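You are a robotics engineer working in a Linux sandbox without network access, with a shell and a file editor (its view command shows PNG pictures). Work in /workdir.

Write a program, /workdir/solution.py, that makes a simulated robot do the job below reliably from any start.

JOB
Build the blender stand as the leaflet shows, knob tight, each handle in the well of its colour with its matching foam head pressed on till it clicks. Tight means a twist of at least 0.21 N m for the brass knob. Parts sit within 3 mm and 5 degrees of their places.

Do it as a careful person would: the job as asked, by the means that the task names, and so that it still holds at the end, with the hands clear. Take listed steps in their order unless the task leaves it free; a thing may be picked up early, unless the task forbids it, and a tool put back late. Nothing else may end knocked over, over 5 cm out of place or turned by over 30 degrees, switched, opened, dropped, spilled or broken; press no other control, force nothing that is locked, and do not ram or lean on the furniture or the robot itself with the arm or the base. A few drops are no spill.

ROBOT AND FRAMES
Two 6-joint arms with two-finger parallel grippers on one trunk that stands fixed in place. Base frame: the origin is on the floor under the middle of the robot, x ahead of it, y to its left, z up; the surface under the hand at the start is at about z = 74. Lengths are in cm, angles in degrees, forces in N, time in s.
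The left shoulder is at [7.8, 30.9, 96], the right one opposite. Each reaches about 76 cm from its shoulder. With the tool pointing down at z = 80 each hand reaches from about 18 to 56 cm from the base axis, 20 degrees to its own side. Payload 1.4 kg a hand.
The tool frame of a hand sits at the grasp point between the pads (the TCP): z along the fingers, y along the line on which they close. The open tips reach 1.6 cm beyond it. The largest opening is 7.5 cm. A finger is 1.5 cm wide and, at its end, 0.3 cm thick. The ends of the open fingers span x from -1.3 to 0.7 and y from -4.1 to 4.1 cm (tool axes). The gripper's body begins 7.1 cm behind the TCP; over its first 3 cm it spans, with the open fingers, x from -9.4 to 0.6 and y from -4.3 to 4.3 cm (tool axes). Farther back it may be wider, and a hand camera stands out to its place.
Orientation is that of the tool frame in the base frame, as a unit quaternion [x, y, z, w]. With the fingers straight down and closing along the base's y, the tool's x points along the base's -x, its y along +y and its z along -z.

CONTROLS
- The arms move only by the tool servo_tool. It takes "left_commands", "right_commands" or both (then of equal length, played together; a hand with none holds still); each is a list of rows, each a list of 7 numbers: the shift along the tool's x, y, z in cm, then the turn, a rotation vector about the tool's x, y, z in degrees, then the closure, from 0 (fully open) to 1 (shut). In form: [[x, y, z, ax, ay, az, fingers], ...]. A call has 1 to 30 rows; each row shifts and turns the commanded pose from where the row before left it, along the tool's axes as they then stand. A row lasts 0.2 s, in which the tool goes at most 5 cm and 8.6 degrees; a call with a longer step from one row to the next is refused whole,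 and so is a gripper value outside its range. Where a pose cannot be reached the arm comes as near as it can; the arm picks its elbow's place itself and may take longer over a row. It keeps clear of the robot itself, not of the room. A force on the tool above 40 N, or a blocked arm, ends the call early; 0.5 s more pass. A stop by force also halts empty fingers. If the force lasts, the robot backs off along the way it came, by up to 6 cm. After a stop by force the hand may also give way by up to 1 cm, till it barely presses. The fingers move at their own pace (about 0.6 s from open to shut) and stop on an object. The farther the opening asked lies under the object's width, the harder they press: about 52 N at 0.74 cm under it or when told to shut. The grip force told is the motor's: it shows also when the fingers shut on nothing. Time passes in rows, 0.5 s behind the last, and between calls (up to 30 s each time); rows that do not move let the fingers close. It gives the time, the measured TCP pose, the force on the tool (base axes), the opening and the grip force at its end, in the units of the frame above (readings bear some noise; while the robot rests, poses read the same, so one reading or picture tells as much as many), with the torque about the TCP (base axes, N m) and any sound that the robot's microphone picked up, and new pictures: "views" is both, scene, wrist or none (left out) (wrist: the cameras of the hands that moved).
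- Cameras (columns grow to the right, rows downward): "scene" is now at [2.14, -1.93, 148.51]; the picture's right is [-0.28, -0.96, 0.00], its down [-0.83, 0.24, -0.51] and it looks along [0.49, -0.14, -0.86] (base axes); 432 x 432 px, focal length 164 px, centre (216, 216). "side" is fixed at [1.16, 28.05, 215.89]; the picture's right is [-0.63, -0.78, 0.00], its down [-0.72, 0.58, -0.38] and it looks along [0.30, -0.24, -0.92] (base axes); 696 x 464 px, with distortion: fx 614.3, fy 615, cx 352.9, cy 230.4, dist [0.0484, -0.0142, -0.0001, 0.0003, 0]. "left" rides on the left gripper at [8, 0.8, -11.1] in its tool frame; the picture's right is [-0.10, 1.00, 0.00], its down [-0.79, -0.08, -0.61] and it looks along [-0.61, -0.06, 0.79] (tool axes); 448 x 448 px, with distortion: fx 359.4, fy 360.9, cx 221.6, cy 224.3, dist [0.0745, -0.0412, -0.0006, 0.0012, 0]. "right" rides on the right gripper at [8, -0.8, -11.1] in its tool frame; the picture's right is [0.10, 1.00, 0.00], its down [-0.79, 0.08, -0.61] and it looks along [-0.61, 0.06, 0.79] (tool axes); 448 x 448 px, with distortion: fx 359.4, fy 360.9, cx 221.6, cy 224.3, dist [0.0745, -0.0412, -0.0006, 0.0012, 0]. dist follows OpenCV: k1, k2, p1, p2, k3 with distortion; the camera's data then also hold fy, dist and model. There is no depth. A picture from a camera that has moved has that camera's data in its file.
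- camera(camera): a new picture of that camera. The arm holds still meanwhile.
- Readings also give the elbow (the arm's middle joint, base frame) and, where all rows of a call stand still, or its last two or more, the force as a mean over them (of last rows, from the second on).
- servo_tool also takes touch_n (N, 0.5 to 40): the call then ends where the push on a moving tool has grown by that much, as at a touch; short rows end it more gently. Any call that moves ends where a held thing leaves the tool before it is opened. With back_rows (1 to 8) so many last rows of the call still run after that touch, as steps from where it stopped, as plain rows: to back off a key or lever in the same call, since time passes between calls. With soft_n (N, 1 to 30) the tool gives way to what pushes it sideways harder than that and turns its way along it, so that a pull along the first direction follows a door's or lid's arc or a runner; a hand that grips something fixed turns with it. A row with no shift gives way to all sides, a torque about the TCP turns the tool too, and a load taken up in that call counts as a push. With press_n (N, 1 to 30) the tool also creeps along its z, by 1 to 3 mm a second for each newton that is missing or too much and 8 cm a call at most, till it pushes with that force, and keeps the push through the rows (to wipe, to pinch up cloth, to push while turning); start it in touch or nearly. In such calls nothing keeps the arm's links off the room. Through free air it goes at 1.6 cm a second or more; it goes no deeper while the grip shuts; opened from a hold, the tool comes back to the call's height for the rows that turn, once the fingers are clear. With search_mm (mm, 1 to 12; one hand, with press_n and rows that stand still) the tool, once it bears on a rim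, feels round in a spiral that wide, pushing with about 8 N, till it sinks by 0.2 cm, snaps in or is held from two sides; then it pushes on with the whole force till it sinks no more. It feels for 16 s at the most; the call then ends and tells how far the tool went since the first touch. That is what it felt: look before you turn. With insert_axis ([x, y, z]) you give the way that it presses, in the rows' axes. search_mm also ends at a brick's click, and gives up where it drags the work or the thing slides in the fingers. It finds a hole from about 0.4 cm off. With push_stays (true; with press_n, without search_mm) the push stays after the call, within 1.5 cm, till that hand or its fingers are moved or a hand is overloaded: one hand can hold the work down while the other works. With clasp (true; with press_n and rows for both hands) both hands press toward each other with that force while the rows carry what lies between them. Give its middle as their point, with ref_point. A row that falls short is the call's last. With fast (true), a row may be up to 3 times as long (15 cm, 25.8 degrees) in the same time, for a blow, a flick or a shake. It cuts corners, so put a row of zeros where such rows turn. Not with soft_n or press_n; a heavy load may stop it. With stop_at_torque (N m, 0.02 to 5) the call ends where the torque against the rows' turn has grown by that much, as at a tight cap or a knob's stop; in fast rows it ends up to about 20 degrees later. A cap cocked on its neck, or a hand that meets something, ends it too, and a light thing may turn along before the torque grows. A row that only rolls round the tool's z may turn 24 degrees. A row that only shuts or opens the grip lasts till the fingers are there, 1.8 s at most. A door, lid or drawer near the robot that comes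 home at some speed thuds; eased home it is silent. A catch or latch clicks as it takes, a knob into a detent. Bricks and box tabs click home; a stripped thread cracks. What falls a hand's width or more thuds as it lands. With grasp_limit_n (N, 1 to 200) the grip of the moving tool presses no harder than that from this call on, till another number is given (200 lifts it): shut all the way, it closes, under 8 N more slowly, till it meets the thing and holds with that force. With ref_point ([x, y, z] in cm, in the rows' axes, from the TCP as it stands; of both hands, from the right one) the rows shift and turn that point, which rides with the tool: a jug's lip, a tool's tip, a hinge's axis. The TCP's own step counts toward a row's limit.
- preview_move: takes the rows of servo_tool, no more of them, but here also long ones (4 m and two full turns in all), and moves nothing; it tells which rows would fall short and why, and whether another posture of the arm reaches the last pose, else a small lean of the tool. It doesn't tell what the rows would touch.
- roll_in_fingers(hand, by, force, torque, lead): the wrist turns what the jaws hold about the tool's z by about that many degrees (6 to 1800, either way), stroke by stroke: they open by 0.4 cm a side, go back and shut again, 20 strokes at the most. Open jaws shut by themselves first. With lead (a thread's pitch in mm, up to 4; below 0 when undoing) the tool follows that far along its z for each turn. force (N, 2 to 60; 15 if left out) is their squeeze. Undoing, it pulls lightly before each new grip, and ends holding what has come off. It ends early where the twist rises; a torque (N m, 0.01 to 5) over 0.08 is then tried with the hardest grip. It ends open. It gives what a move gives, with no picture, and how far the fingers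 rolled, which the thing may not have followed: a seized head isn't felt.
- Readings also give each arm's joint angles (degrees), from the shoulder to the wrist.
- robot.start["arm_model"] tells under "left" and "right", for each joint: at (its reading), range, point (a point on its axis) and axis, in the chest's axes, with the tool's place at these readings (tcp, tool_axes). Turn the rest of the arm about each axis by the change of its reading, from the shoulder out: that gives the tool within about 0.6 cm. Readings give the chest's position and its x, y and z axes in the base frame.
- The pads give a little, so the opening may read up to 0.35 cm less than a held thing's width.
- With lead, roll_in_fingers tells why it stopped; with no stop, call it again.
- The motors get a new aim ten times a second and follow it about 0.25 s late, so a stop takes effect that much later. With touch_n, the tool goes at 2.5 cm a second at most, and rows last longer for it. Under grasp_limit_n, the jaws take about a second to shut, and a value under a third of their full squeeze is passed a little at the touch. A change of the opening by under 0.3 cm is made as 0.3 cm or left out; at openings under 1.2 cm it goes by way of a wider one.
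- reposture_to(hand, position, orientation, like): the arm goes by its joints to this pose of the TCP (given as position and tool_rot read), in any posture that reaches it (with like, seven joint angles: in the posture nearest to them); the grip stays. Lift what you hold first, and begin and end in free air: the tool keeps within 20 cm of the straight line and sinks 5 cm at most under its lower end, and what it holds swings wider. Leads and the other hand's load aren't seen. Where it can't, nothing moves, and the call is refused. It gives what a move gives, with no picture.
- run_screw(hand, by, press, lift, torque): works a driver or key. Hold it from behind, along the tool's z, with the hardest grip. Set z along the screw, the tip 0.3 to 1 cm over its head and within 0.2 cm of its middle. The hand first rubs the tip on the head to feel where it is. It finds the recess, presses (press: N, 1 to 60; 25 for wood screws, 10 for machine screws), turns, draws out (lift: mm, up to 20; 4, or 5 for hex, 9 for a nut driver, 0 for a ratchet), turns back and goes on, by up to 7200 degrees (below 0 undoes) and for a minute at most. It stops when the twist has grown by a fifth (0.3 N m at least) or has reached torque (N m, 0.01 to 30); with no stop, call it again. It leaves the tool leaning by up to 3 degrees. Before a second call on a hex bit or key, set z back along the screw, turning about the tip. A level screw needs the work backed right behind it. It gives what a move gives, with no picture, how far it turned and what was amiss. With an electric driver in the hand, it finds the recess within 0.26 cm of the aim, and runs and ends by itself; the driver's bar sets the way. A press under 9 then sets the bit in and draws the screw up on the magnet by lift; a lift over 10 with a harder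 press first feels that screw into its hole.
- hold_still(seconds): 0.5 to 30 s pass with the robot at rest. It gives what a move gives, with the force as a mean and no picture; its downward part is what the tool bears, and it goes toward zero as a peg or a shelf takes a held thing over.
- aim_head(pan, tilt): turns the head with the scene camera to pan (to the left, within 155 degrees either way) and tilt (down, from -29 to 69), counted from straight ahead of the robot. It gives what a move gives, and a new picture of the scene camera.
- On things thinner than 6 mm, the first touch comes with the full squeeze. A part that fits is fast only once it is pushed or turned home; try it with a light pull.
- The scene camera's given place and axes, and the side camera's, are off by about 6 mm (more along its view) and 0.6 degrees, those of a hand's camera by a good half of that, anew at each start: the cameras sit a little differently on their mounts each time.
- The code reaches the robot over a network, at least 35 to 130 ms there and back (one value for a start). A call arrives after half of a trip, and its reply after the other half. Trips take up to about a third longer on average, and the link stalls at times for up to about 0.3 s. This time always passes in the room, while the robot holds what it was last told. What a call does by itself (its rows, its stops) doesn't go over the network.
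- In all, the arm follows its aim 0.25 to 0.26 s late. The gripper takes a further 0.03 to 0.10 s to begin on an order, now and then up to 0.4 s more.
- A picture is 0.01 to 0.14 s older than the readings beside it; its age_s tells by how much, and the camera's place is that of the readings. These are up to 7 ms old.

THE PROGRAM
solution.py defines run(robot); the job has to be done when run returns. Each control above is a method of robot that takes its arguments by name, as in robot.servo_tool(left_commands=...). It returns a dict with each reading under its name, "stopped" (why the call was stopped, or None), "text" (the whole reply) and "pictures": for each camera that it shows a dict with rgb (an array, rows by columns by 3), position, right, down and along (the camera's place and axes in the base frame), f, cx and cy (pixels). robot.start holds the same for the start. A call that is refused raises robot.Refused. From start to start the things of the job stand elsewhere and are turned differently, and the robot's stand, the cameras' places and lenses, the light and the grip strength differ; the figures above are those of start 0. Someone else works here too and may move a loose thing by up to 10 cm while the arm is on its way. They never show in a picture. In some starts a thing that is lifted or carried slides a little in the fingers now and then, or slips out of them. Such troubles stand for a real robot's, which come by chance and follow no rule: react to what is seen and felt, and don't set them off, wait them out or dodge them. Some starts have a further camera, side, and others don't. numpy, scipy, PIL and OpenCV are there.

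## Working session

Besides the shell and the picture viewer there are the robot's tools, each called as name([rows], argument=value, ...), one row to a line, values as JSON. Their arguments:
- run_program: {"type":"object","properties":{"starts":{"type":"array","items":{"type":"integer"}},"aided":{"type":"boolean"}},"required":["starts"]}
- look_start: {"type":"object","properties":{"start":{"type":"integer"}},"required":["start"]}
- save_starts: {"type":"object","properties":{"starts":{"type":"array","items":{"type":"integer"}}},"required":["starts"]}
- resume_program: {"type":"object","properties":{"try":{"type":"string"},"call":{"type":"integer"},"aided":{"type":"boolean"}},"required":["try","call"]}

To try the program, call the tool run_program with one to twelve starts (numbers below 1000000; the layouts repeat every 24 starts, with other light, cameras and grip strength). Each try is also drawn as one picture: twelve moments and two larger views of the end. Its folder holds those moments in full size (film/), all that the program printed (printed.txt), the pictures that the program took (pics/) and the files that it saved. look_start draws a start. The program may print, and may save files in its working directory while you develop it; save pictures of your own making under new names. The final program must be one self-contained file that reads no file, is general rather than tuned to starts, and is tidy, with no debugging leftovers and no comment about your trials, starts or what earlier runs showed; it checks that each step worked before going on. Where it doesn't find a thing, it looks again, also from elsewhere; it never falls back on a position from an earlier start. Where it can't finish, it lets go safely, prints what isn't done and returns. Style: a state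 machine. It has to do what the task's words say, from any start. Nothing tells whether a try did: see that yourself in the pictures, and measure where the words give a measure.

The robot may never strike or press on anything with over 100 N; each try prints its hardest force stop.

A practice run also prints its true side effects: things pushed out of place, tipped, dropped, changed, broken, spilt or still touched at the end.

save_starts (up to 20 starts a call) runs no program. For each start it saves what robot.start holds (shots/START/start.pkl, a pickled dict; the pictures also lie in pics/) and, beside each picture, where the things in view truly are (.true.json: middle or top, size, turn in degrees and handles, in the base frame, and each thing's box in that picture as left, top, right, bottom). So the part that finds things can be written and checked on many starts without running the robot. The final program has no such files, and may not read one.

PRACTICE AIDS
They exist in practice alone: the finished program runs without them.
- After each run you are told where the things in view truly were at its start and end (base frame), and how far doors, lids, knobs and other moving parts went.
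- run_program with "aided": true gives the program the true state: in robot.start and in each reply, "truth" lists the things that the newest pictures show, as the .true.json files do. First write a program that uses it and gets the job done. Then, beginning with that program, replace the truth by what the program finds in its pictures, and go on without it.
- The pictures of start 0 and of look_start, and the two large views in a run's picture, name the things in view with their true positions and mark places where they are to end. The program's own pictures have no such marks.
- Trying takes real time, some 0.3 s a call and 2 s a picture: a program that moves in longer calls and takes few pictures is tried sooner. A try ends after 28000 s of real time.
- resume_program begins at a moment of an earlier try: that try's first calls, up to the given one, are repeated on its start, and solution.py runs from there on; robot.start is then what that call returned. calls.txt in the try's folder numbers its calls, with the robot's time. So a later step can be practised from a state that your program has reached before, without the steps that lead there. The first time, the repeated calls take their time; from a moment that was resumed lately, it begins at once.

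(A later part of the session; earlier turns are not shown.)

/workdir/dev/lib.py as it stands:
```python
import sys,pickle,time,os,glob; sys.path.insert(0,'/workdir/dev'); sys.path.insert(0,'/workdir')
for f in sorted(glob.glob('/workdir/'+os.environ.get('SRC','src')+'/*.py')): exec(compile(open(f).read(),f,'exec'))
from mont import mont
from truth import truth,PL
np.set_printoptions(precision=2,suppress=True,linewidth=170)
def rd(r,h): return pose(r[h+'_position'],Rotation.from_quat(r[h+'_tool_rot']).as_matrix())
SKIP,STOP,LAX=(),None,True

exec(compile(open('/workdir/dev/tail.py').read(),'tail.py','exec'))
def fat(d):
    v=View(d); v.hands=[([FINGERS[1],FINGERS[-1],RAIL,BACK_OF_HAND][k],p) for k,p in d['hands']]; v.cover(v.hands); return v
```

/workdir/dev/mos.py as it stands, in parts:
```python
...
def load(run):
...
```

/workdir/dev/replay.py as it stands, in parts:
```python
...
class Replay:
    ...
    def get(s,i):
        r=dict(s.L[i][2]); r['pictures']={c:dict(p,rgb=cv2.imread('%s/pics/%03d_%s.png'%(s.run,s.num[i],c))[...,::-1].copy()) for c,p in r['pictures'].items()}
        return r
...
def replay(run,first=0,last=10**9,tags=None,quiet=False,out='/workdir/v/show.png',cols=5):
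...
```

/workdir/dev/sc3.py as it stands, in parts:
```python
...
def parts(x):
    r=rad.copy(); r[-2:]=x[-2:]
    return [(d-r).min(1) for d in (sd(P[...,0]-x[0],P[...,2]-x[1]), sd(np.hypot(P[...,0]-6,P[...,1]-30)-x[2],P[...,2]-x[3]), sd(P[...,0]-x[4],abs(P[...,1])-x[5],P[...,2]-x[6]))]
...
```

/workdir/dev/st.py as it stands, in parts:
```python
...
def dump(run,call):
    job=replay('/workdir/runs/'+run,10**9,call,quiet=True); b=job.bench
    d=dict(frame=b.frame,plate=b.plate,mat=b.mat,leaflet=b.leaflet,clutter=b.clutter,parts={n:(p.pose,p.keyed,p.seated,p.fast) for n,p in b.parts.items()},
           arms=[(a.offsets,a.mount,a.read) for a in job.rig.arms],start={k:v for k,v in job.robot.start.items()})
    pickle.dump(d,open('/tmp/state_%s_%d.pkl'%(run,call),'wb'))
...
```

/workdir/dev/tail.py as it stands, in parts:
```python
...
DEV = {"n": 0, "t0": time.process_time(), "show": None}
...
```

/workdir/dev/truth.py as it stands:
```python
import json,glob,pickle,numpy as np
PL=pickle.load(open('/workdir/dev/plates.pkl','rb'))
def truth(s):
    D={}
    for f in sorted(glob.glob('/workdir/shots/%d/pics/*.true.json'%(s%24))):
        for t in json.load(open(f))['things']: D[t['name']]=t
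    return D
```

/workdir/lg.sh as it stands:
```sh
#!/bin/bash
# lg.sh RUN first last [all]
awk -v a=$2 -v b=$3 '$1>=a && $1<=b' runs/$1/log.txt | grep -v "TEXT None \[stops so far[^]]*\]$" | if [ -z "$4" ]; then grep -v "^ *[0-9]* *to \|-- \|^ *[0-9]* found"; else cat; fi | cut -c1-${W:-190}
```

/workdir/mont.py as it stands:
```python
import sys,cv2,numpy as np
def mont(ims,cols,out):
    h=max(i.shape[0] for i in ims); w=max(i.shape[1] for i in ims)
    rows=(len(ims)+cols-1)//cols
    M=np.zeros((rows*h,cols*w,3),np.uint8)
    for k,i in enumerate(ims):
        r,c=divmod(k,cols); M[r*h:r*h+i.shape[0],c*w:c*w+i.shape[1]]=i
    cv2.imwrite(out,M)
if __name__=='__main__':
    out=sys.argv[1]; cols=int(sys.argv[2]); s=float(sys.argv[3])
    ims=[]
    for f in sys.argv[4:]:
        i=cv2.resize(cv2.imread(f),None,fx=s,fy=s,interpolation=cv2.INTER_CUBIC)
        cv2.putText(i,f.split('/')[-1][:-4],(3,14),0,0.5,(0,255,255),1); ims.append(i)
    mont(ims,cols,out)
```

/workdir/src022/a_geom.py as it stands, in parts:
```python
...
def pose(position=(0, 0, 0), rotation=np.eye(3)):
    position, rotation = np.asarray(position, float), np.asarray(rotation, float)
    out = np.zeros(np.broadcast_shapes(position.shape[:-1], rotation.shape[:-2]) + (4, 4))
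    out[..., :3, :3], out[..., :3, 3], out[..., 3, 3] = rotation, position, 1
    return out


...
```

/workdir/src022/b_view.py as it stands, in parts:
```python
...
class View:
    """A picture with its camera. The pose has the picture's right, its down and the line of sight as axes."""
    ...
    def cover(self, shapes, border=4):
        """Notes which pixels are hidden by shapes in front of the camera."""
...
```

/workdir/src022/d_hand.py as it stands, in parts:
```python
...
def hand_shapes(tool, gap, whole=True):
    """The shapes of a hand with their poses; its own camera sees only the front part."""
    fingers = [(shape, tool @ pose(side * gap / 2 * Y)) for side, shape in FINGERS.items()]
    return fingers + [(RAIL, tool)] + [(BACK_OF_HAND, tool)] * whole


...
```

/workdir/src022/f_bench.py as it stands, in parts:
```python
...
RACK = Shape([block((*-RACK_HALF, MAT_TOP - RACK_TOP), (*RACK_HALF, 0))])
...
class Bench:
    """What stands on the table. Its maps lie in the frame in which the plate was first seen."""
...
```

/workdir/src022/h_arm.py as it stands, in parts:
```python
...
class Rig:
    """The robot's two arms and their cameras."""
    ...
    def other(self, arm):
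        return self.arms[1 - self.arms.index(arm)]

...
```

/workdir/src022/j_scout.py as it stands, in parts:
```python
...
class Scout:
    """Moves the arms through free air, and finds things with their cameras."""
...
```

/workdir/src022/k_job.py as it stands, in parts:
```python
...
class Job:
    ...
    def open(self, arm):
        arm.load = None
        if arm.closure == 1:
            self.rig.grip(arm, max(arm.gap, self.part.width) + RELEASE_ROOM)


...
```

```bash
cd /workdir && cat src/c_fit.py
```

```text
# ---------------------------------------------------------------------------------------------- shapes and fitting

Curve = namedtuple("Curve", "points outward facing kind contrast")
Fit = namedtuple("Fit", "pose share count spread")


class Piece:
    """A convex solid of one material."""

    def __init__(self, corners, kind=None):
        self.corners, self.kind = np.asarray(corners, float), kind
        self.planes = np.unique(ConvexHull(self.corners).equations.round(4), axis=0)
        self.middle = self.corners.mean(0)
        self.radius = np.linalg.norm(self.corners - self.middle, axis=1).max()

    def distance(self, points):
        """About how far points lie outside it; never more than they do."""
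        return (points @ self.planes[:, :3].T + self.planes[:, 3]).max(-1)

    def crossed(self, eye, points, grow=0.0):
        """Whether the lines from the eye to the points pass through it."""
        out = np.zeros(len(points), bool)
        near = np.linalg.norm(np.cross(unit(points - eye), self.middle - eye), axis=1) < self.radius + 2 * abs(grow)
        if near.any():
            start = self.planes[:, :3] @ eye + self.planes[:, 3] - grow
            slope = (points[near] - eye) @ self.planes[:, :3].T
            share = -start / np.where(abs(slope) < 1e-9, 1e-9, slope)
            out[near] = np.where(slope < 0, share, 0).max(1) < np.minimum(np.where(slope >= 0, share, 1).min(1), 1)
        return out


def ring(radius, height, count=32, centre=(0, 0)):
    angles = np.arange(count) * 2 * np.pi / count
    return np.c_[centre[0] + radius * np.cos(angles), centre[1] + radius * np.sin(angles), np.full(count, height)]


def lathed(profile, kind=None, count=32):
    return Piece(np.vstack([ring(radius, height, count) for radius, height in profile]), kind)


def block(low, high, kind=None):
    return Piece([[x, y, z] for x in (low[0], high[0]) for y in (low[1], high[1]) for z in (low[2], high[2])], kind)


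def circle(radius, height, kind, count, centre=(0, 0), hole=False, contrast=0.9, facing=1):
    outward = ring(-1.0 if hole else 1.0, 0.0, count)
    return Curve(ring(radius, height, count, centre), outward, facing * Z, kind, contrast)


class Shape:
    """A thing in its own frame, z up from its foot: convex pieces, and edges that lie on its flat faces."""

    def __init__(self, pieces=(), curves=(), sheen=0.0):
        self.pieces, self.curves, self.sheen = list(pieces), list(curves), sheen

    def __add__(self, other):
        return Shape(self.pieces + other.pieces, self.curves + other.curves)

    def placed(self, place):
        rotation = place[:3, :3]
        return Shape([Piece(apply(place, piece.corners), piece.kind) for piece in self.pieces],
                     [curve._replace(points=apply(place, curve.points), outward=curve.outward @ rotation.T,
                                     facing=rotation @ curve.facing) for curve in self.curves])

    def hides(self, place, eye, points, grow):
        back = inverse(place)
        eye, points = apply(back, eye), apply(back, points)
        return np.any([piece.crossed(eye, points, grow) for piece in self.pieces] + [np.zeros(len(points), bool)], 0)

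    def outlines(self, view, place):
        """For each piece its outline in a picture: the corners on it and their pixels."""
        for piece in self.pieces:
            pixels = view.project(apply(place, piece.corners))
            order = cv2.convexHull(pixels.astype(np.float32), returnPoints=False)[:, 0]
            yield piece, piece.corners[order], pixels[order]

    def marks(self, view, place, hiders=(), gap=4.0):
        """Points on the edges that a picture should show: place, outward direction, material and contrast."""
        eye = apply(inverse(place), view.eye)
        groups = []
        for piece, corners, pixels in self.outlines(view, place):
            sides = np.roll(pixels, -1, 0) - pixels
            ends = np.cumsum(np.linalg.norm(sides, axis=1))
            if piece.kind is None or ends[-1] < 4 * gap:
                continue
            spots = np.linspace(0, ends[-1], min(int(ends[-1] / gap), 120), endpoint=False) + 0.01
            i = np.searchsorted(ends, spots)
            share = 1 - (ends[i] - spots) / np.linalg.norm(sides[i], axis=1)
            along = (np.roll(corners, -1, 0) - corners)[i]
            points = corners[i] + along * share[:, None]
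            outward = unit(np.cross(along, points - eye))
            outward *= np.sign(((points - piece.middle) * outward).sum(1))[:, None]
            beyond = eye + (points + 0.06 * outward - eye) * 2
            keep = np.ones(len(points), bool)
            for other in self.pieces:
                if other is not piece:
                    keep &= ~other.crossed(eye, beyond if other.kind == piece.kind else points, -0.01)
            groups.append((points[keep], outward[keep], piece.kind, 0.0 if piece.kind in ("white", "trim") else 0.9))
        for curve in self.curves:
            sight = unit(eye - curve.points)
            keep = (sight @ curve.facing > 0.15) & ~self.hides(pose(), eye, curve.points + 0.03 * curve.facing, 0)
            outward = unit(np.cross(np.cross(curve.facing, curve.outward), sight))
            outward *= np.sign((outward * curve.outward).sum(1))[:, None]
            groups.append((curve.points[keep], outward[keep], curve.kind, curve.contrast))
        for points, outward, kind, contrast in groups:
            world = apply(place, points)
            keep = view.shows(view.project(world))
            for shape, where in hiders:
                keep[keep] = ~shape.hides(where, view.eye, world[keep], 0.12)
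            if keep.any():
                yield points[keep], outward[keep], kind, contrast


def find_edges(view, pixels, normals, kind, contrast, span, sheen=0.0):
    """Along each normal, the offset of the likeliest edge of a material, and whether there is one.

    A glossy flank mirrors what is round it, so its own colour may begin as many pixels within as sheen says.
    """
    steps = np.arange(-span - 2.5, span + 2.6, 0.5)
    line = pixels[:, None] + normals[:, None] * steps[:, None]
    colour = view.colours(line)
    likeness = sample(view.mask(kind), line)
    change = np.linalg.norm(colour[:, 4:] + colour[:, 3:-1] - colour[:, 1:-3] - colour[:, :-4], axis=2) / 2
    before, strength, after = change[:, 1:-3], change[:, 2:-2], change[:, 3:-1]
    inside, outside, offsets = likeness[:, :-8], likeness[:, 8:], steps[4:-4]
    for share in (0.25, 0.5, 0.75, 1.0) if sheen else ():
        deeper = sample(view.mask(kind), line[:, :-8] - normals[:, None] * share * sheen)
        inside = np.maximum(inside, deeper * (1 - 0.3 * share))
    match = ramp(inside - outside, 0, 0.1) if kind == "bright" else inside * (1 - contrast * outside)
    match = np.maximum(match, 0.3 * (sheen > 0))
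    score = (np.sqrt(np.minimum(strength, 60)) * match * (strength >= before) * (strength >= after)
             * np.exp(-0.5 * (offsets / span) ** 2))
    at = np.arange(len(pixels)), score.argmax(1)
    bend = np.minimum(before[at] - 2 * strength[at] + after[at], -1e-6)
    offset = offsets[at[1]] + np.clip(0.25 * (before[at] - after[at]) / bend, -0.3, 0.3)
    return offset, (score[at] > 0) & (match[at] > 0.25) & (strength[at] > 7)


def fit(sights, shape, start, pivot, sigma, spans=(7, 4, 2.5, 2), slack=0.05):
    """Moves a shape from its start pose till its edges lie on those in the pictures.

    Each sight is a view with the things that may hide the shape in it; each picture may be off by slack pixels.
    The shape shifts and turns along the pivot's axes, and sigma says how far it is expected to. The result tells
    what share of its edges was found, and the covariance of the step. White trim counts only in narrow searches.
    """
    sigma, local = np.r_[sigma, np.repeat(np.ones(len(sights)) * slack, 2)], inverse(pivot) @ start
    x = np.zeros(len(sigma))
    for span in spans:
        place, found, expected = nudged(pivot, x) @ local, [], 0
        for k, (view, hiders) in enumerate(sights):
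            groups = [(np.zeros((0, 3)), np.zeros((0, 2)), np.zeros((0, 2)))]
            for points, outward, kind, contrast in shape.marks(view, place, hiders):
                if kind == "trim" and span > 3:
                    continue
                pixels = view.project(apply(place, points))
                normals = unit(view.project(apply(place, points + 0.01 * outward)) - pixels)
                pixels = pixels + x[6 + 2 * k:8 + 2 * k]
                sheen = shape.sheen * view.focal[0] / np.linalg.norm(place[:3, 3] - view.eye)
                offset, ok = find_edges(view, pixels, normals, kind, contrast, span, sheen)
                expected += len(points)
                groups.append((points[ok], normals[ok], (pixels + normals * offset[:, None])[ok]))
            found.append((view, *map(np.vstack, zip(*groups))))
        if sum(len(points) for _, points, _, _ in found) < 6:
            return Fit(start, 0.0, 0, np.diag(sigma[:6] ** 2))

        def misses(x):
            moved = nudged(pivot, x) @ local
            return np.concatenate([((view.project(apply(moved, points)) + shift - edges) * normals).sum(1)
                                   for (view, points, normals, edges), shift in zip(found, x[6:].reshape(-1, 2))])

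        for scale in (0.6, 0.4, 0.25, 0.2):
            error = misses(x)
            slope = np.array([(misses(x + 1e-3 * e) - error) / 1e-3 for e in np.eye(len(x))]).T
            weight = 1.5 / (1 + (error / (scale * span + 0.1)) ** 2)
            info = slope.T @ (slope * weight[:, None]) + np.diag(sigma ** -2)
            x = x - np.linalg.solve(info, slope.T @ (weight * error) + x / sigma ** 2)
        error = misses(x)
    count = int((abs(error) < 1.1).sum())
    return Fit(nudged(pivot, x) @ local, count / expected, count, np.linalg.inv(info)[:6, :6])


def refit(sights, shape, start, pivot, sigma, slack=0.05):
    """The better of a narrow and a wide search."""
    fits = [fit(sights, shape, start, pivot, sigma, spans, slack) for spans in ((6, 3, 2), (15, 9, 5, 3, 2))]
    return max(fits, key=lambda found: found.count)
```

```bash
cd /workdir && grep -n "plate\|stand \|check \|wring\|PECK" runs/022_start85/log.txt | cut -d: -f2- | cut -c1-170 | head -120
```

```text
  54 plate [45.59 -11.94 76.60] 0.05 17 [[0.37 0.33 0.82 0.98 0.01 -0.24] [-0.42 0.03 0.41 0.54 -1.37 -2.03]]
 109 -- check spacer
 110 check spacer [-0.02 -0.01 0.05] slope 0.02 yaw 0.07 share 1.00 14 sz 0.03 [0.10 0.10]
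 158 -- check disc
 159 check disc [0.08 0.01 -0.05] slope 0.47 yaw -2.75 share 0.89 199 sz 0.01 [0.10 0.10]
 183   stand moved [0.19 0.25 0.00 -0.00 0.00 0.91] 0.79 222
 194   PECK 1
 214 -- check sleeve
 215 check sleeve [0.02 0.00 -0.01] slope 0.13 yaw -1.34 share 0.98 99 sz 0.01 [0.10 0.10]
 408   wring [0 -0.12 0.08 0.11 0.23 0.15 0.24 0.12 0.19 0.21 0.27 0.22 0.24 0.29 0.25 0.30 0.23 0.28 0.29 0.27 0.36 0.34 0.46 0.47] drag 0.14 F [1.17 -1.73 16.51] turned
 411 -- check knob
 412   stand moved [-0.08 -0.22 0.00 0.00 0.00 -1.50] 0.72 100
 412 check knob [-0.04 -0.04 -0.05] slope 0.42 yaw 9.70 share 0.81 84 sz 0.02 [4.00 0.10]
 435   stand moved [-0.14 0.35 -0.00 -0.00 -0.00 0.55] 0.76 247
 457   PECK 1
 470 -- check teal handle
 471 check teal handle [-0.03 -0.31 -0.09] slope 3.25 yaw -35.03 share 0.84 85 sz 0.02 [0.10 0.10]
 515   PECK 1
 524   PECK 2
 537 -- check green handle
 538 check green handle [-0.12 -0.21 0.46] slope 5.12 yaw 4.48 share 0.83 94 sz 0.01 [0.10 0.10]
 541 check green handle [0.05 -0.20 0.48] slope 1.61 yaw 5.06 share 0.90 38 sz 0.07 [0.10]
 544   stand moved [0.34 -0.07 -0.00 -0.00 0.00 0.41] 0.98 105
 544 check green handle [-0.14 -0.19 0.51] slope 2.57 yaw 4.70 share 0.75 15 sz 0.07 [0.10]
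 560   stand moved [-0.27 -0.16 -0.00 -0.00 0.00 -0.44] 0.92 289
 567   PECK 1
 579 -- check green handle
 580 check green handle [-0.42 -0.45 -0.11] slope 2.60 yaw -0.39 share 0.79 73 sz 0.02 [0.10 0.10]
 583 check green handle [-0.20 -0.33 -0.32] slope 0.73 yaw -0.43 share 0.88 35 sz 0.07 [0.10]
 586   stand moved [0.34 0.17 -0.00 -0.00 0.00 0.85] 0.95 105
 586 check green handle [-0.53 -0.39 -0.07] slope 1.40 yaw -0.32 share 0.71 10 sz 0.09 [0.10]
 607   stand moved [-0.26 -0.21 0.00 -0.00 0.00 -0.12] 0.88 271
 628   PECK 1
 641 -- check green handle
 642 check green handle [-0.34 -0.23 -0.09] slope 2.57 yaw 15.17 share 0.83 85 sz 0.02 [0.10 0.10]
 645 check green handle [-0.16 -0.30 -0.19] slope 0.64 yaw 14.99 share 0.87 34 sz 0.07 [0.10]
 693 -- check blue handle
 694 check blue handle [0.20 -0.21 -0.11] slope 1.55 yaw -19.58 share 0.81 76 sz 0.02 [0.10 0.10]
 739   PECK 1
 750 -- check yellow handle
 751 check yellow handle [-0.42 -0.01 -0.10] slope 4.95 yaw -35.24 share 0.80 90 sz 0.01 [0.10 0.10]
 754 check yellow handle [-0.33 0.10 -0.24] slope 0.43 yaw -35.12 share 0.91 40 sz 0.07 [0.10]
 798   PECK 1
 813 -- check purple handle
 814 check purple handle [0.22 -0.02 -0.10] slope 1.92 yaw 0.22 share 0.88 98 sz 0.02 [0.10 0.10]
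 857   PECK 1
 869 -- check orange handle
 870 check orange handle [-0.13 0.10 -0.09] slope 1.31 yaw -40.27 share 0.85 102 sz 0.01 [0.10 0.10]
 918 -- check pink handle
 919 check pink handle [0.09 0.09 -0.12] slope 1.67 yaw -19.72 share 0.90 116 sz 0.01 [0.10 0.10]
 968 -- check red handle
 969 check red handle [0.01 0.17 -0.10] slope 0.81 yaw -34.83 share 0.84 107 sz 0.01 [0.10 0.10]
1005 -- check teal head
1006 check teal head [-0.16 -0.11 -0.01] slope 1.73 yaw 14.60 share 0.84 108 sz 0.02 [0.10 4.00]
1042 -- check green head
1043 check green head [-0.18 -0.10 -0.00] slope 1.00 yaw -20.29 share 0.88 119 sz 0.02 [0.10 0.10]
1077 check blue handle [0.22 -0.15 -0.21] slope 0.90 yaw -19.66 share 0.88 29 sz 0.08 [0.10]
1080   stand moved [0.20 0.51 0.00 0.00 -0.00 0.74] 0.80 98
1080 check blue handle [0.19 -0.30 -0.20] slope 1.02 yaw -19.70 share 0.94 32 sz 0.08 [0.10]
1112 -- check blue head
1113 check blue head [0.10 -0.26 -0.02] slope 2.13 yaw -30.27 share 0.80 114 sz 0.02 [0.10 4.00]
1135   stand moved [-0.18 -0.66 0.00 0.00 0.00 -0.93] 0.64 133
1152 -- check yellow head
1153 check yellow head [-0.17 0.06 0.04] slope 0.17 yaw 39.81 share 0.87 118 sz 0.02 [0.10 0.10]
1180   stand moved [-0.04 0.34 0.00 0.00 0.00 0.19] 0.77 215
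1185   PECK 1
1194   PECK 2
1208 -- check purple head
1209 check purple head [0.56 -0.36 0.02] slope 0.68 yaw 20.02 share 0.82 115 sz 0.02 [0.10 0.10]
1212   stand moved [0.08 -0.39 0.00 0.00 0.00 0.24] 0.78 49
1212 check purple head [0.55 -0.31 0.04] slope 1.72 yaw 20.05 share 0.87 52 sz 0.07 [0.10]
1215   stand moved [0.13 0.71 -0.00 -0.00 0.00 0.44] 0.74 161
1215 check purple head [0.53 -0.24 0.07] slope 1.16 yaw 20.19 share 0.95 58 sz 0.07 [0.10]
1222   stand moved [-0.18 -0.61 0.00 0.00 0.00 -0.67] 0.66 61
1222 check purple handle [0.32 -0.11 0.01] slope 3.48 yaw 0.31 share 1.00 16 sz 0.10 [0.10]
1225   stand moved [0.23 0.66 -0.00 -0.00 0.00 0.69] 0.74 181
1225 check purple handle [0.29 -0.19 -0.06] slope 3.21 yaw 0.35 share 1.00 29 sz 0.10 [0.10]
```

```bash
cd /workdir/dev && cat tail.py; cat replay.py; cat st.py
```

```text
import pickle, os, re, time, traceback
np.set_printoptions(precision=2, suppress=True, linewidth=200)
DEV = {"n": 0, "t0": time.process_time(), "show": None}
def _f(a):
    if isinstance(a, (float, np.floating)): return "%.2f" % a
    if isinstance(a, (list, tuple)): return "[" + " ".join(_f(x) for x in a) + "]"
    if isinstance(a, np.ndarray): return "[" + " ".join(_f(float(x)) for x in a.ravel()) + "]"
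    return str(a)
def log(*a):
    if DEV.get("file"): print("%4d" % DEV["n"], *map(_f, a), file=DEV["file"], flush=True)
    else: print("%4d" % DEV["n"], *map(_f, a))
def show(tag, views, shape, place, others=()):
    if DEV["show"]: DEV["show"](tag, views, shape, place, others)
class Recorder:
    def __init__(s, robot):
        s.robot, s.start, s.Refused, s.log = robot, robot.start, robot.Refused, []
        s.keep("start", {}, robot.start)
    def keep(s, name, kw, r):
        r = dict(r); r["pictures"] = {c: {k: v for k, v in p.items() if k != "rgb"} for c, p in (r.get("pictures") or {}).items()}
        s.log.append((name, kw, r))
    def __getattr__(s, name):
        def call(**kw):
            r = getattr(s.robot, name)(**kw); DEV["n"] += 1; s.keep(name, kw, r)
            extra = [l for l in r["text"].split("\n") if not re.match(r"(t:|left|right|chest|head pan|stops so far)", l)]
            if extra or r["stopped"]: log("   TEXT", r["stopped"], extra)
            return r
        return call
def run(robot):
    rec = Recorder(robot); DEV["file"] = open("log.txt", "w")
    import builtins; globals()["print"] = lambda *a, **k: builtins.print(*a, **k) if k else log("PRINT", *a)
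    try:
        job = Job(rec); DEV["job"] = job; job.run()
    except Exception:
        log("CRASH", traceback.format_exc()); builtins.print("CRASH")
    finally:
        log("cpu", time.process_time() - DEV["t0"], "sim", rec.log[-1][2]["t"])
        pickle.dump(rec.log, open("log.pkl", "wb"))
"""replay.py RUN [first last]: runs the current source on a recorded try; draws the fits of calls first..last into v/show.png"""
from lib import *
import lib
class End(BaseException): pass
class Replay:
    class Refused(Exception): pass
    def __init__(s,run,last=10**9):
        s.run=run; s.L=pickle.load(open(run+'/log.pkl','rb')); s.num=dict(zip([i for i,l in enumerate(s.L) if l[2]['pictures']],sorted({int(os.path.basename(f).split('_')[0]) for f in glob.glob(run+'/pics/*.png')}))); s.i=0; s.last=last; s.start=s.get(0)
    def get(s,i):
        r=dict(s.L[i][2]); r['pictures']={c:dict(p,rgb=cv2.imread('%s/pics/%03d_%s.png'%(s.run,s.num[i],c))[...,::-1].copy()) for c,p in r['pictures'].items()}
        return r
    def __getattr__(s,name):
        def call(**kw):
            if name=='reposture_to' and s.i+1<len(s.L) and s.L[s.i+1][0]!=name: return s.get(s.i)
            s.i+=1
            if s.i>=len(s.L) or s.i>s.last: raise End()
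            n,k,_=s.L[s.i]
            if n!=name or set(k)!=set(kw): print('DIVERGED at',s.i); raise End()
            DEV['n']=s.i; return s.get(s.i)
        return call
def overlay(view,shape,place,others=(),half=3.2,size=330):
    c=apply(place,np.mean([p.middle for p in shape.pieces],0)); half=max(half,max(p.radius+np.linalg.norm(apply(place,p.middle)-c) for p in shape.pieces)*1.15)
    px=view.project(c); k=size/2/(half*view.focal[0]/np.linalg.norm(c-view.eye))
    M=np.array([[-k,0,size/2+k*px[0]],[0,-k,size/2+k*px[1]]])
    im=cv2.warpAffine(np.clip(view.rgb*getattr(view,"gain",1),0,255).astype(np.uint8)[...,::-1].copy(),M,(size,size),flags=cv2.INTER_CUBIC)
    for sh,pl,col in [(s,p,(0,255,255)) for s,p in others]+[(shape,place,(255,0,255))]:
        for pts,_,_,_ in sh.marks(view,pl,view.hands+[(s,p) for s,p in list(others)+[(shape,place)] if s is not sh]):
            for q in view.project(apply(pl,pts))@M[:,:2].T+M[:,2]: cv2.circle(im,tuple(np.rint(q).astype(int).tolist()),1,col,-1)
    return im
def replay(run,first=0,last=10**9,tags=None,quiet=False,out='/workdir/v/show.png',cols=5):
    ims=[]
    def sh(tag,views,shape,place,others):
        if DEV['n']>=first and (tags is None or tag in tags):
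            for v in views:
                im=overlay(v,shape,place,others); cv2.putText(im,'%d %s'%(DEV['n'],tag),(3,14),0,.5,(0,0,255),2); ims.append(im)
    DEV['show']=sh; job=Job(Replay(run,last)); DEV['job']=job
    g=vars(lib); old=g['log']; g['log']=lambda *a: old(*a) if DEV['n']>=first and not quiet else None
    try: job.run()
    except End: pass
    g['log']=old
    if ims: mont(ims[:30],cols,out)
    return job
if __name__=='__main__':
    a=sys.argv; replay('/workdir/runs/'+a[1],int(a[2]) if len(a)>2 else 0,int(a[3]) if len(a)>3 else 10**9,a[4].split(',') if len(a)>4 else None,quiet=True)
"""st.py RUN call -> /tmp/state_RUN_call.pkl with the belief at that call (by replay of SRC)"""
from replay import *
def dump(run,call):
    job=replay('/workdir/runs/'+run,10**9,call,quiet=True); b=job.bench
    d=dict(frame=b.frame,plate=b.plate,mat=b.mat,leaflet=b.leaflet,clutter=b.clutter,parts={n:(p.pose,p.keyed,p.seated,p.fast) for n,p in b.parts.items()},
           arms=[(a.offsets,a.mount,a.read) for a in job.rig.arms],start={k:v for k,v in job.robot.start.items()})
    pickle.dump(d,open('/tmp/state_%s_%d.pkl'%(run,call),'wb'))
class R: pass
def restore(run,call):
    d=pickle.load(open('/tmp/state_%s_%d.pkl'%(run,call),'rb')); r=R(); r.start=d['start']; rig=Rig(r)
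    for a,(o,m,rd_) in zip(rig.arms,d['arms']): a.offsets,a.mount=o,m; a.read=a.kinematics.solve(parking(a))[0]-o
    b=Bench(d['frame']); b.plate,b.mat,b.leaflet,b.clutter=d['plate'],d['mat'],d['leaflet'],d['clutter']
    for n,v in d['parts'].items(): p=b.parts[n]; p.pose,p.keyed,p.seated,p.fast=v
    return rig,b,Planner(rig,b)
if __name__=='__main__': dump(sys.argv[1],int(sys.argv[2]))
```

```bash
cd /workdir/dev && cat > an.py <<'E'
"""an.py RUN: records the belief at each anchored() call -> /workdir/an/RUN.pkl ; load(run) gives the cases"""
from replay import *
import lib
G=vars(lib)
def belief(b): return dict(frame=b.frame,plate=b.plate,mat=b.mat,leaflet=b.leaflet,racks=[p for _,p in b.racks],clutter=b.clutter,parts={n:(p.pose,p.keyed,p.seated,p.fast) for n,p in b.parts.items()})
def record(run):
    out=[]; old=Scout.anchored; oldlook=Rig.look
    def look(s,*arms):
        vs=oldlook(s,*arms)
        for a,v in zip(arms,vs): v.src=(DEV['n'],a.hand,a.tool,a.gap,s.other(a).tool,s.other(a).gap)
        return vs
    Rig.look=look
    def anchored(s,views,point,hiders=()):
        j=DEV['job']; b=belief(s.bench); b['clutter']=None
        rec=dict(n=DEV['n'],b=b,views=[(v.src,v.pose.copy(),v.gain) for v in views],point=point,part=j.part.name,held=[p for _,p in hiders],
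                 arm=j.arm.hand if j.arm else None,caller=sys._getframe(1).f_code.co_name,place=j.fitter.place if j.fitter else None)
        r=old(s,views,point,hiders); rec['after']=[v.pose.copy() for v in views]; rec['slack']=list(r[1]); rec['plate']=s.bench.plate; out.append(rec); return r
    Scout.anchored=anchored
    job=replay('/workdir/runs/'+run,10**9,10**9,quiet=True)
    os.makedirs('/workdir/an',exist_ok=True); pickle.dump((out,belief(job.bench),[(a.offsets,a.mount,a.gain) for a in job.rig.arms]),open('/workdir/an/%s.pkl'%run,'wb')); print(run,len(out),DEV['n'])
class Cases:
    def __init__(s,run):
        s.run=run; s.recs,s.end,s.cal=pickle.load(open('/workdir/an/%s.pkl'%run,'rb')); s.R=Replay('/workdir/runs/'+run)
    def bench(s,rec):
        d=rec['b']; b=Bench(d['frame']); b.plate,b.mat,b.leaflet,b.clutter=d['plate'],d['mat'],d['leaflet'],s.end['clutter']; b.racks=[(RACK,p) for p in d['racks']]
        for n,v in d['parts'].items(): p=b.parts[n]; p.pose,p.keyed,p.seated,p.fast=v
        return b
    def views(s,rec):
        out=[]
        for (n,hand,tool,gap,otool,ogap),T,gain in rec['views']:
            v=View(s.R.get(n)['pictures'][hand],gain); v.pose=T.copy(); v.hand=hand; v.tool=tool
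            v.hands=hand_shapes(tool,gap,False)+hand_shapes(otool,ogap,True); v.cover(v.hands); out.append(v)
        return out
    def at(s,n): return [r for r in s.recs if r['n']==n][0]
if __name__=='__main__':
    for run in sys.argv[1:]: record(run)
E
cat > /tmp/an_all.sh <<'E'
cd /workdir/dev
for s in "$@"; do SRC=src022 python3 an.py 022_start$s; done
E
nohup bash /tmp/an_all.sh 85 78 92 95 77 81 > /tmp/an1.txt 2>&1 &
nohup bash /tmp/an_all.sh 80 90 93 79 87 91 > /tmp/an2.txt 2>&1 &
cd /workdir; W=200 ./lg.sh 022_start78 515 560; echo; W=200 ./lg.sh 022_start90 715 790;  echo; W=200 ./lg.sh 022_start90 1120 1200
```

```text
 519 hover [0.68 0.13 -0.26] share 0.49 35
 525 grasp: miss [0.05 0.06 0.07 -0.17 0.00 0.08] gap 2.47 of 2.50 force [-5.34 -7.39 2.27] moved [-0.02 -0.04 0.01 0.04 -0.01 -0.00] sag [-0.07 -0.05 0.04 -0.05 -0.14 0.07]
 527 held [0.30 -0.09 0.55 -0.49 -2.62 -0.60] share 0.73 85 gap 2.47
 527 put True [62.14 -1.21 76.13] slope 0.00 angles [17.53 62.79 57.64 15.31 -43.55 -32.74] tilt 58.73
 528 observer -103.91 [-21.97 12.69 9.23]
 533   sight: change [-0.03 0.11 0.27 3.57 -2.05 -4.23] share 0.92 163 at [-0.04 0.11 5.99 3.45 -1.96 -4.38] [0.10 0.10]
 533 PRINT Trouble: the teal handle or the stand has shifted.
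 535 held [0.06 0.01 -0.12 0.59 0.06 -0.32] share 0.87 101 gap 2.46
 535 put True [62.14 -1.21 76.13] slope 0.00 angles [18.93 64.87 50.94 23.26 -39.26 -34.63] tilt 54.20
 537 observer -103.67 [-21.97 12.69 9.23]
 542   sight: change [-0.09 -0.08 0.02 -0.08 -0.12 1.64] share 0.92 156 at [-0.17 -0.08 5.64 -0.02 0.03 1.61] [0.10 0.10]
 546   sight: change [0.07 -0.08 0.09 0.21 0.18 -0.64] share 0.84 138 at [0.09 -0.05 5.11 0.32 0.13 -0.82] [0.10 0.10]

 718 inspect teal handle [25.29 23.66 74.81] slope 0.01 yaw 0.00 share 0.83 95 like 0.68 [0.01 0.01 0.01 47.55 91.12] [1.51 1.51 1.51 0.96 1.07]
 718 pick right cost 0.53 angles [70.25 55.02 61.23 33.73 0.13 0.22] tilt 30.01
 723 hover [0.41 0.45 -0.49] share 0.58 49
 729 grasp: miss [-0.34 -0.04 -0.33 -0.04 -0.50 0.20] gap 2.41 of 2.50 force [2.54 7.33 1.36] moved [-0.08 -0.07 0.04 0.05 -0.33 0.07] sag [-0.37 0.01 -0.02 -0.09 -0.28 -0.35]
 731   slid? [0.87 2.49 0.71 23.07 -8.44 0.14] 0.39 30 was 0.60 64
 731   slid? [1.08 3.24 0.86 26.14 -8.41 0.02] 0.34 25 was 0.60 64
 731 held [-0.31 -0.88 0.50 -8.48 2.88 -0.07] share 0.60 64 gap 2.41
 731 put True [51.18 -3.15 76.15] slope 0.00 angles [23.22 48.93 72.54 37.92 -33.61 -55.73] tilt 38.79
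 732 observer -111.66 [-23.44 9.71 9.23]
 737   slid? [0.22 0.47 0.08 8.83 -2.17 0.14] 0.56 80 was 0.60 85
 737   slid? [0.22 0.46 0.16 8.89 -2.27 0.24] 0.61 87 was 0.60 85
 737   sight: change [0.21 0.45 0.17 8.67 -2.09 0.16] share 0.60 85 at [0.18 0.45 5.92 8.78 -2.20 0.38] [0.10 0.10]
 737 PRINT Trouble: the teal handle or the stand has shifted.
 739   slid? [0.35 1.25 -0.19 10.89 -3.85 0.30] 0.70 66 was 0.57 58
 739   slid? [0.31 1.10 -0.05 9.03 -3.22 0.09] 0.70 65 was 0.57 58
 739 held [0.03 0.18 -0.01 -1.75 0.00 -0.34] share 0.57 58 gap 2.41
 739 put True [51.18 -3.15 76.15] slope 0.00 angles [25.30 53.78 61.41 50.05 -28.23 -61.56] tilt 31.57
 741 observer -116.69 [-26.04 10.79 10.26]
 746   sight: change [-0.16 -0.05 0.68 3.35 0.00 0.03] share 0.85 110 at [-0.10 -0.08 6.56 3.26 0.01 -0.03] [0.10 0.10]
 746 PRINT Trouble: the teal handle or the stand has shifted.
 747 put False [30.68 0.46 74.80] slope 0.00 angles [51.80 22.69 120.95 7.98 2.16 0.88] tilt 28.45
 765 inspect blue handle [39.18 12.03 74.81] slope 0.00 yaw -0.00 share 0.94 87 like 0.67 [0.00 0.00 0.00 0.00 94.52] [1.61 1.60 1.60 1.59 0.77]
 765 pick left cost 0.23 angles [-28.21 15.93 126.36 7.72 0.90 1.55] tilt 30.00
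 768 hover [-0.28 0.16 0.04] share 0.81 68
 774 grasp: miss [0.02 0.07 0.00 -0.02 0.14 -0.21] gap 2.45 of 2.50 force [-4.33 2.09 1.38] moved [-0.06 -0.03 0.01 -0.04 0.02 0.06] sag [0.09 -0.12 -0.04 -0.09 -0.13 0.02]
 776 held [0.07 -0.20 -0.07 -0.36 -0.77 0.05] share 0.86 83 gap 2.45
 776 put True [49.74 1.37 76.15] slope 0.00 angles [-30.57 44.93 75.58 33.47 13.90 26.35] tilt 29.27
 777 observer 85.53 [-23.44 -9.71 9.23]
 781   sight: change [-0.01 0.04 0.13 -0.02 1.03 -1.34] share 0.87 123 at [-0.02 0.02 5.73 0.05 1.35 -1.12] [0.10 0.10]
 785   sight: change [0.02 -0.05 -0.06 0.13 -0.13 -2.17] share 0.81 117 at [0.03 0.07 4.81 0.25 -0.20 -1.95] [0.10 0.10]

1125 grasp: miss [-0.10 -0.07 0.08 0.27 0.21 0.15] gap 2.45 of 2.50 force [-3.02 -3.29 2.85] moved [0.02 0.02 0.02 -0.07 0.03 0.03] sag [-0.29 0.12 0.24 -0.59 0.05 -0.20]
1127 held [0.33 0.47 -0.16 2.34 -2.11 0.06] share 0.81 73 gap 2.45
1127 put True [51.16 -2.98 76.15] slope 0.00 angles [31.33 50.09 64.51 43.62 3.38 9.43] tilt 22.03
1128 observer -63.84 [-21.57 16.55 12.68]
1132   sight: change [0.02 -0.28 -0.13 -0.67 0.09 0.13] share 0.82 125 at [0.16 -0.14 5.64 -0.50 -0.27 -0.14] [4.00 0.10]
1136   sight: change [0.10 0.01 0.15 0.17 -0.24 -0.55] share 0.80 121 at [0.13 0.07 5.31 0.42 -0.46 -0.49] [4.00 0.10]
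1140   PECK 1
1143   sight: change [-0.20 -0.39 -0.00 -2.75 2.05 1.29] share 0.85 130 at [-0.28 -0.37 5.32 -2.57 1.93 1.62] [4.00 0.10]
1150   PECK 2
1153   sight: change [-0.70 -0.74 0.06 -6.16 5.84 0.61] share 0.87 139 at [-0.62 -0.68 5.21 -6.14 5.85 0.43] [4.00 0.10]
1158   PECK 3
1161   sight: change [-0.38 -0.46 -0.06 -3.33 3.04 1.40] share 0.87 141 at [-0.41 -0.56 5.20 -3.48 3.00 1.22] [4.00 0.10]
1161 PRINT Trouble: the teal handle or the stand has shifted.
1162 put False [33.06 -1.96 74.80] slope 0.00 angles [46.57 13.59 133.72 -6.03 0.53 1.58] tilt 38.72
1181 inspect teal handle [32.73 -1.82 75.20] slope 0.45 yaw -0.00 share 0.83 102 like 0.81 [0.72 0.45 0.46 55.26 85.17] [1.62 1.64 1.64 0.89 0.98]
1181 pick right cost 0.03 angles [46.45 20.17 117.54 16.97 0.34 1.44] tilt 25.32
1184 hover [0.03 0.02 -0.13] share 0.80 70
1190 grasp: miss [0.02 -0.02 -0.01 -0.08 -0.03 -0.13] gap 2.41 of 2.50 force [-3.74 -4.31 1.99] moved [-0.01 0.03 0.07 0.02 0.12 -0.01] sag [-0.41 0.28 0.01 -0.38 -0.07 0.04]
1192 held [0.03 0.18 -0.21 -0.26 0.70 0.62] share 0.85 79 gap 2.41
1192 put True [51.16 -2.98 76.15] slope 0.00 angles [31.82 46.95 71.07 36.95 5.21 10.20] tilt 25.53
1193 observer -62.24 [-23.73 18.21 13.95]
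1197   sight: change [-0.25 -0.23 0.01 0.06 0.27 0.04] share 0.80 114 at [-0.20 -0.16 5.91 0.07 0.17 -0.24] [0.10 0.10]
```

```bash
cd /workdir; W=200 ./lg.sh 022_start92 600 665; echo; W=200 ./lg.sh 022_start93 1005 1075;  echo; W=200 ./lg.sh 022_start95 780 850
```

```text
 601   sight: change [-0.13 -0.45 -0.13 -1.59 0.71 -1.14] share 0.74 121 at [-0.10 -0.52 5.13 -1.45 0.73 -1.58] [0.10 0.10]
 626 check green handle [0.16 0.12 0.52] slope 3.25 yaw -9.75 share 0.78 91 sz 0.01 [0.10 0.10]
 629 check green handle [0.14 0.11 0.53] slope 0.52 yaw -9.91 share 0.78 31 sz 0.07 [0.10]
 632   stand moved [0.11 0.30 -0.00 -0.00 0.00 1.35] 0.83 74
 632 check green handle [0.18 0.08 0.45] slope 2.85 yaw -10.16 share 0.96 24 sz 0.08 [0.10]
 632 PRINT Trouble: the green handle isn't in its place.
 637 inspect green handle [54.96 -3.04 76.53] slope 4.69 yaw -0.06 share 0.87 72 like 0.49 [4.69 5.43 8.87 51.93 79.98] [1.36 1.34 0.58 0.81 0.72]
 637 pick right cost 0.44 angles [26.85 48.16 71.84 26.41 -12.25 -19.91] tilt 35.51
 640 hover [-0.11 0.44 -0.16] share 0.76 52
 646 grasp: miss [0.14 0.00 -0.09 -0.01 0.03 0.22] gap 2.44 of 2.50 force [-0.32 -0.20 2.96] moved [-0.00 0.03 0.12 0.02 -0.30 0.25] sag [-0.02 -0.14 0.25 -0.19 0.47 0.30]
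 646 observer -82.87 [-24.41 14.10 10.26]
 648   stand moved [-0.17 -0.32 -0.00 -0.00 0.00 -0.48] 0.77 224
 648   sight: change [-0.50 -0.35 0.24 -2.18 2.32 -0.79] share 0.81 62 at [-0.22 -0.21 0.50 -4.05 4.77 -0.25] [0.10 0.10]
 649   sight: change [0.06 0.08 -0.01 0.97 -0.66 -0.40] share 0.81 62 at [-0.16 -0.11 0.49 -3.09 4.08 -0.66] [0.10 0.10]
 660 check green handle [0.06 0.07 -0.07] slope 0.34 yaw 2.13 share 0.85 77 sz 0.01 [0.10 0.10]
 665 inspect purple handle [37.45 -8.76 76.25] slope 93.73 yaw -58.06 share 0.11 11 like 0.16 [25.18 25.18 5.04 46.58 93.73] [0.13 0.13 0.13 0.19 0.27]

1005   handle [0.20 0.02 -0.13 0.63 -0.06] 0.94 46
1005   sight: change [-0.13 0.01 -0.01 0.71 -0.38 0.20] share 0.83 58 at [-0.02 0.24 1.18 1.53 -0.75 0.34] [0.10 0.10]
1009    press 4 [-0.08 0.06 0.72 -0.12 0.17 -0.25] F [-8.23 5.89 4.12] gap 2.65 rise 0.77
1010    press 8 [-0.07 0.06 0.67 0.14 0.23 -0.26] F [1.22 -1.98 10.26] gap 2.65 rise 0.85
1011    press 12 [-0.12 0.10 0.58 -0.05 0.28 -0.35] F [3.16 -3.12 13.66] gap 2.65 rise 0.84
1012   PECK 2
1015   handle [0.21 0.02 -0.12 1.96 2.08] 0.94 50
1015   sight: change [0.02 0.03 0.01 -1.28 -1.68 -0.03] share 0.83 72 at [-0.02 0.32 1.34 -1.01 -1.52 -0.47] [0.10 0.10]
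1021    press 4 [-0.06 -0.05 0.29 0.03 0.18 0.05] F [-5.60 4.03 4.55] gap 2.65 rise 0.34
1022    press 8 [0.01 0.01 0.15 0.00 0.26 0.08] F [2.42 -2.39 7.99] gap 2.65 rise 0.28
1023    TEXT None [heard: snap]
1023    press 12 [0.01 0.05 -0.10 0.41 0.33 0.09] F [-7.29 4.64 8.24] gap 2.65 rise 0.03
1027 check blue head [0.30 -0.35 -0.04] slope 1.18 yaw -30.23 share 0.85 120 sz 0.02 [0.10 0.10]
1030 check blue head [0.33 -0.38 -0.02] slope 0.98 yaw -29.90 share 0.97 36 sz 0.08 [0.10]
1033 check blue head [0.31 -0.34 -0.01] slope 0.84 yaw -30.02 share 0.92 56 sz 0.07 [0.10]
1033 PRINT Trouble: the blue head isn't in its place.
1038 inspect blue head [50.89 -3.83 84.10] slope 2.98 yaw 0.03 share 0.61 104 like 0.88 [2.98 29.01 36.75 26.00 83.56 111.50 132.84] [1.49 1.13 0.67 0.74 0.37 0.59 0.41]
1038 pick left cost 0.39 angles [-34.18 45.83 72.98 26.10 12.98 16.43] tilt 37.13
1042 hover [0.08 0.23 -0.13] share 0.89 77
1048 grasp: miss [0.22 0.14 0.13 -0.25 0.13 -0.18] gap 2.62 of 2.79 force [0.92 -0.61 2.83] moved [0.00 0.09 0.02 -0.10 -0.14 0.00] sag [0.04 -0.01 -0.65 0.57 -0.27 -0.12]
1048 observer 72.82 [-25.68 -6.88 4.69]
1050   handle [0.12 -0.04 -0.08 1.58 2.68] 0.94 58
1050   sight: change [0.09 -0.14 -0.12 0.71 -0.67 0.34] share 0.84 87 at [0.03 -0.06 0.00 0.38 0.17 0.33] [0.10 0.10]
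1051   handle [0.07 -0.07 -0.07 1.21 3.09] 0.90 54
1051   sight: change [0.01 -0.00 -0.00 -0.27 -0.19 0.16] share 0.83 74 at [0.03 -0.07 -0.00 0.07 -0.03 0.49] [0.10 0.10]
1058 check blue head [0.24 -0.21 -0.08] slope 1.28 yaw 1.67 share 0.83 122 sz 0.01 [0.10 0.10]
1063 inspect green head [23.88 -13.17 74.71] slope 22.69 yaw 0.81 share 0.89 125 like 0.88 [22.82 22.69 22.64] [1.76 1.76 1.76]
1063 pick right cost 7.28 angles [43.99 36.66 114.14 44.38 4.16 15.42] tilt 15.73
1066 hover [-0.08 0.01 0.04] share 0.87 75
1072 grasp: miss [0.04 -0.08 0.01 0.12 0.03 0.11] gap 2.64 of 2.79 force [-2.78 -3.22 2.09] moved [-0.02 -0.01 0.03 0.14 0.17 0.26] sag [-0.15 0.40 -0.37 0.01 0.13 -0.27]
1074 held [-0.05 0.16 -0.00 0.05 1.26 0.47] share 0.75 65 gap 2.64
1074 put False [30.38 -11.73 74.93] slope 5.00 angles [50.34 53.36 89.39 61.48 16.59 -30.80] tilt 29.08

 780   PECK 4
 783   slid? [-0.16 -1.89 0.06 -16.29 -0.04 -0.48] 0.50 89 was 0.43 70
 783   slid? [-0.15 -1.91 -0.10 -15.80 -0.43 -0.88] 0.39 72 was 0.43 70
 783   sight: change [-0.02 0.09 0.01 0.98 -0.03 0.16] share 0.43 70 at [-0.14 0.17 5.25 1.19 0.16 0.38] [0.10 0.10]
 806 check orange handle [-0.07 0.08 0.21] slope 5.34 yaw 39.98 share 0.37 48 sz 0.02 [0.10 0.10]
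 809   stand moved [0.25 -0.18 -0.00 0.00 0.00 -0.82] 0.96 223
 809 check orange handle [-0.12 0.25 0.25] slope 3.11 yaw 40.15 share 0.44 24 sz 0.08 [0.10]
 812   stand moved [-0.07 0.24 0.00 -0.00 0.00 1.19] 0.90 99
 812 check orange handle [0.04 0.03 0.12] slope 0.20 yaw 40.00 share 0.32 12 sz 0.08 [0.10]
 812 PRINT Trouble: the orange handle isn't in its place.
 817 inspect orange handle [45.33 -11.69 80.71] slope 123.04 yaw -127.82 share 0.58 28 like 0.58 [1.34 27.11 0.01 24.24 123.04] [0.43 0.72 0.44 0.81 1.16]
 821 inspect orange handle [46.16 -12.62 79.50] slope 109.17 yaw -112.43 share 0.59 35 like 0.53 [6.26 20.51 6.69 49.24 109.17] [0.46 0.71 0.47 0.61 1.13]
 825 inspect orange handle [38.31 -15.37 77.24] slope 37.64 yaw -6.04 share 0.43 53 like 0.30 [0.01 24.00 0.00 37.64 105.19] [0.41 0.61 0.54 0.73 0.43]
 831 seek 0.80 [30.33 -15.26 75.54] 81.84
 835 inspect orange handle [30.03 -15.19 75.69] slope 84.22 yaw 20.83 share 0.96 123 like 0.93 [84.22 84.24 2.03] [1.89 1.89 0.68]
 835 pick left cost 10.07 angles [-62.98 44.90 89.70 30.92 -3.02 4.92] tilt 14.78
 839 hover [0.12 0.08 0.07] share 0.93 64
 845 grasp: miss [0.08 0.05 0.06 0.11 0.15 -0.02] gap 2.40 of 2.50 force [-2.89 6.03 2.98] moved [-0.01 -0.05 0.01 -0.07 0.08 0.06] sag [-0.13 -0.08 0.17 -0.27 -0.32 0.13]
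 847 held [-0.20 -0.08 0.08 -0.06 1.18 -0.44] share 0.83 62 gap 2.40
 847 put True [41.25 -12.40 76.15] slope 0.00 angles [-69.40 69.06 66.73 27.64 -68.67 106.53] tilt 69.59
 849 observer 78.47 [3.19 -24.26 11.41]
```

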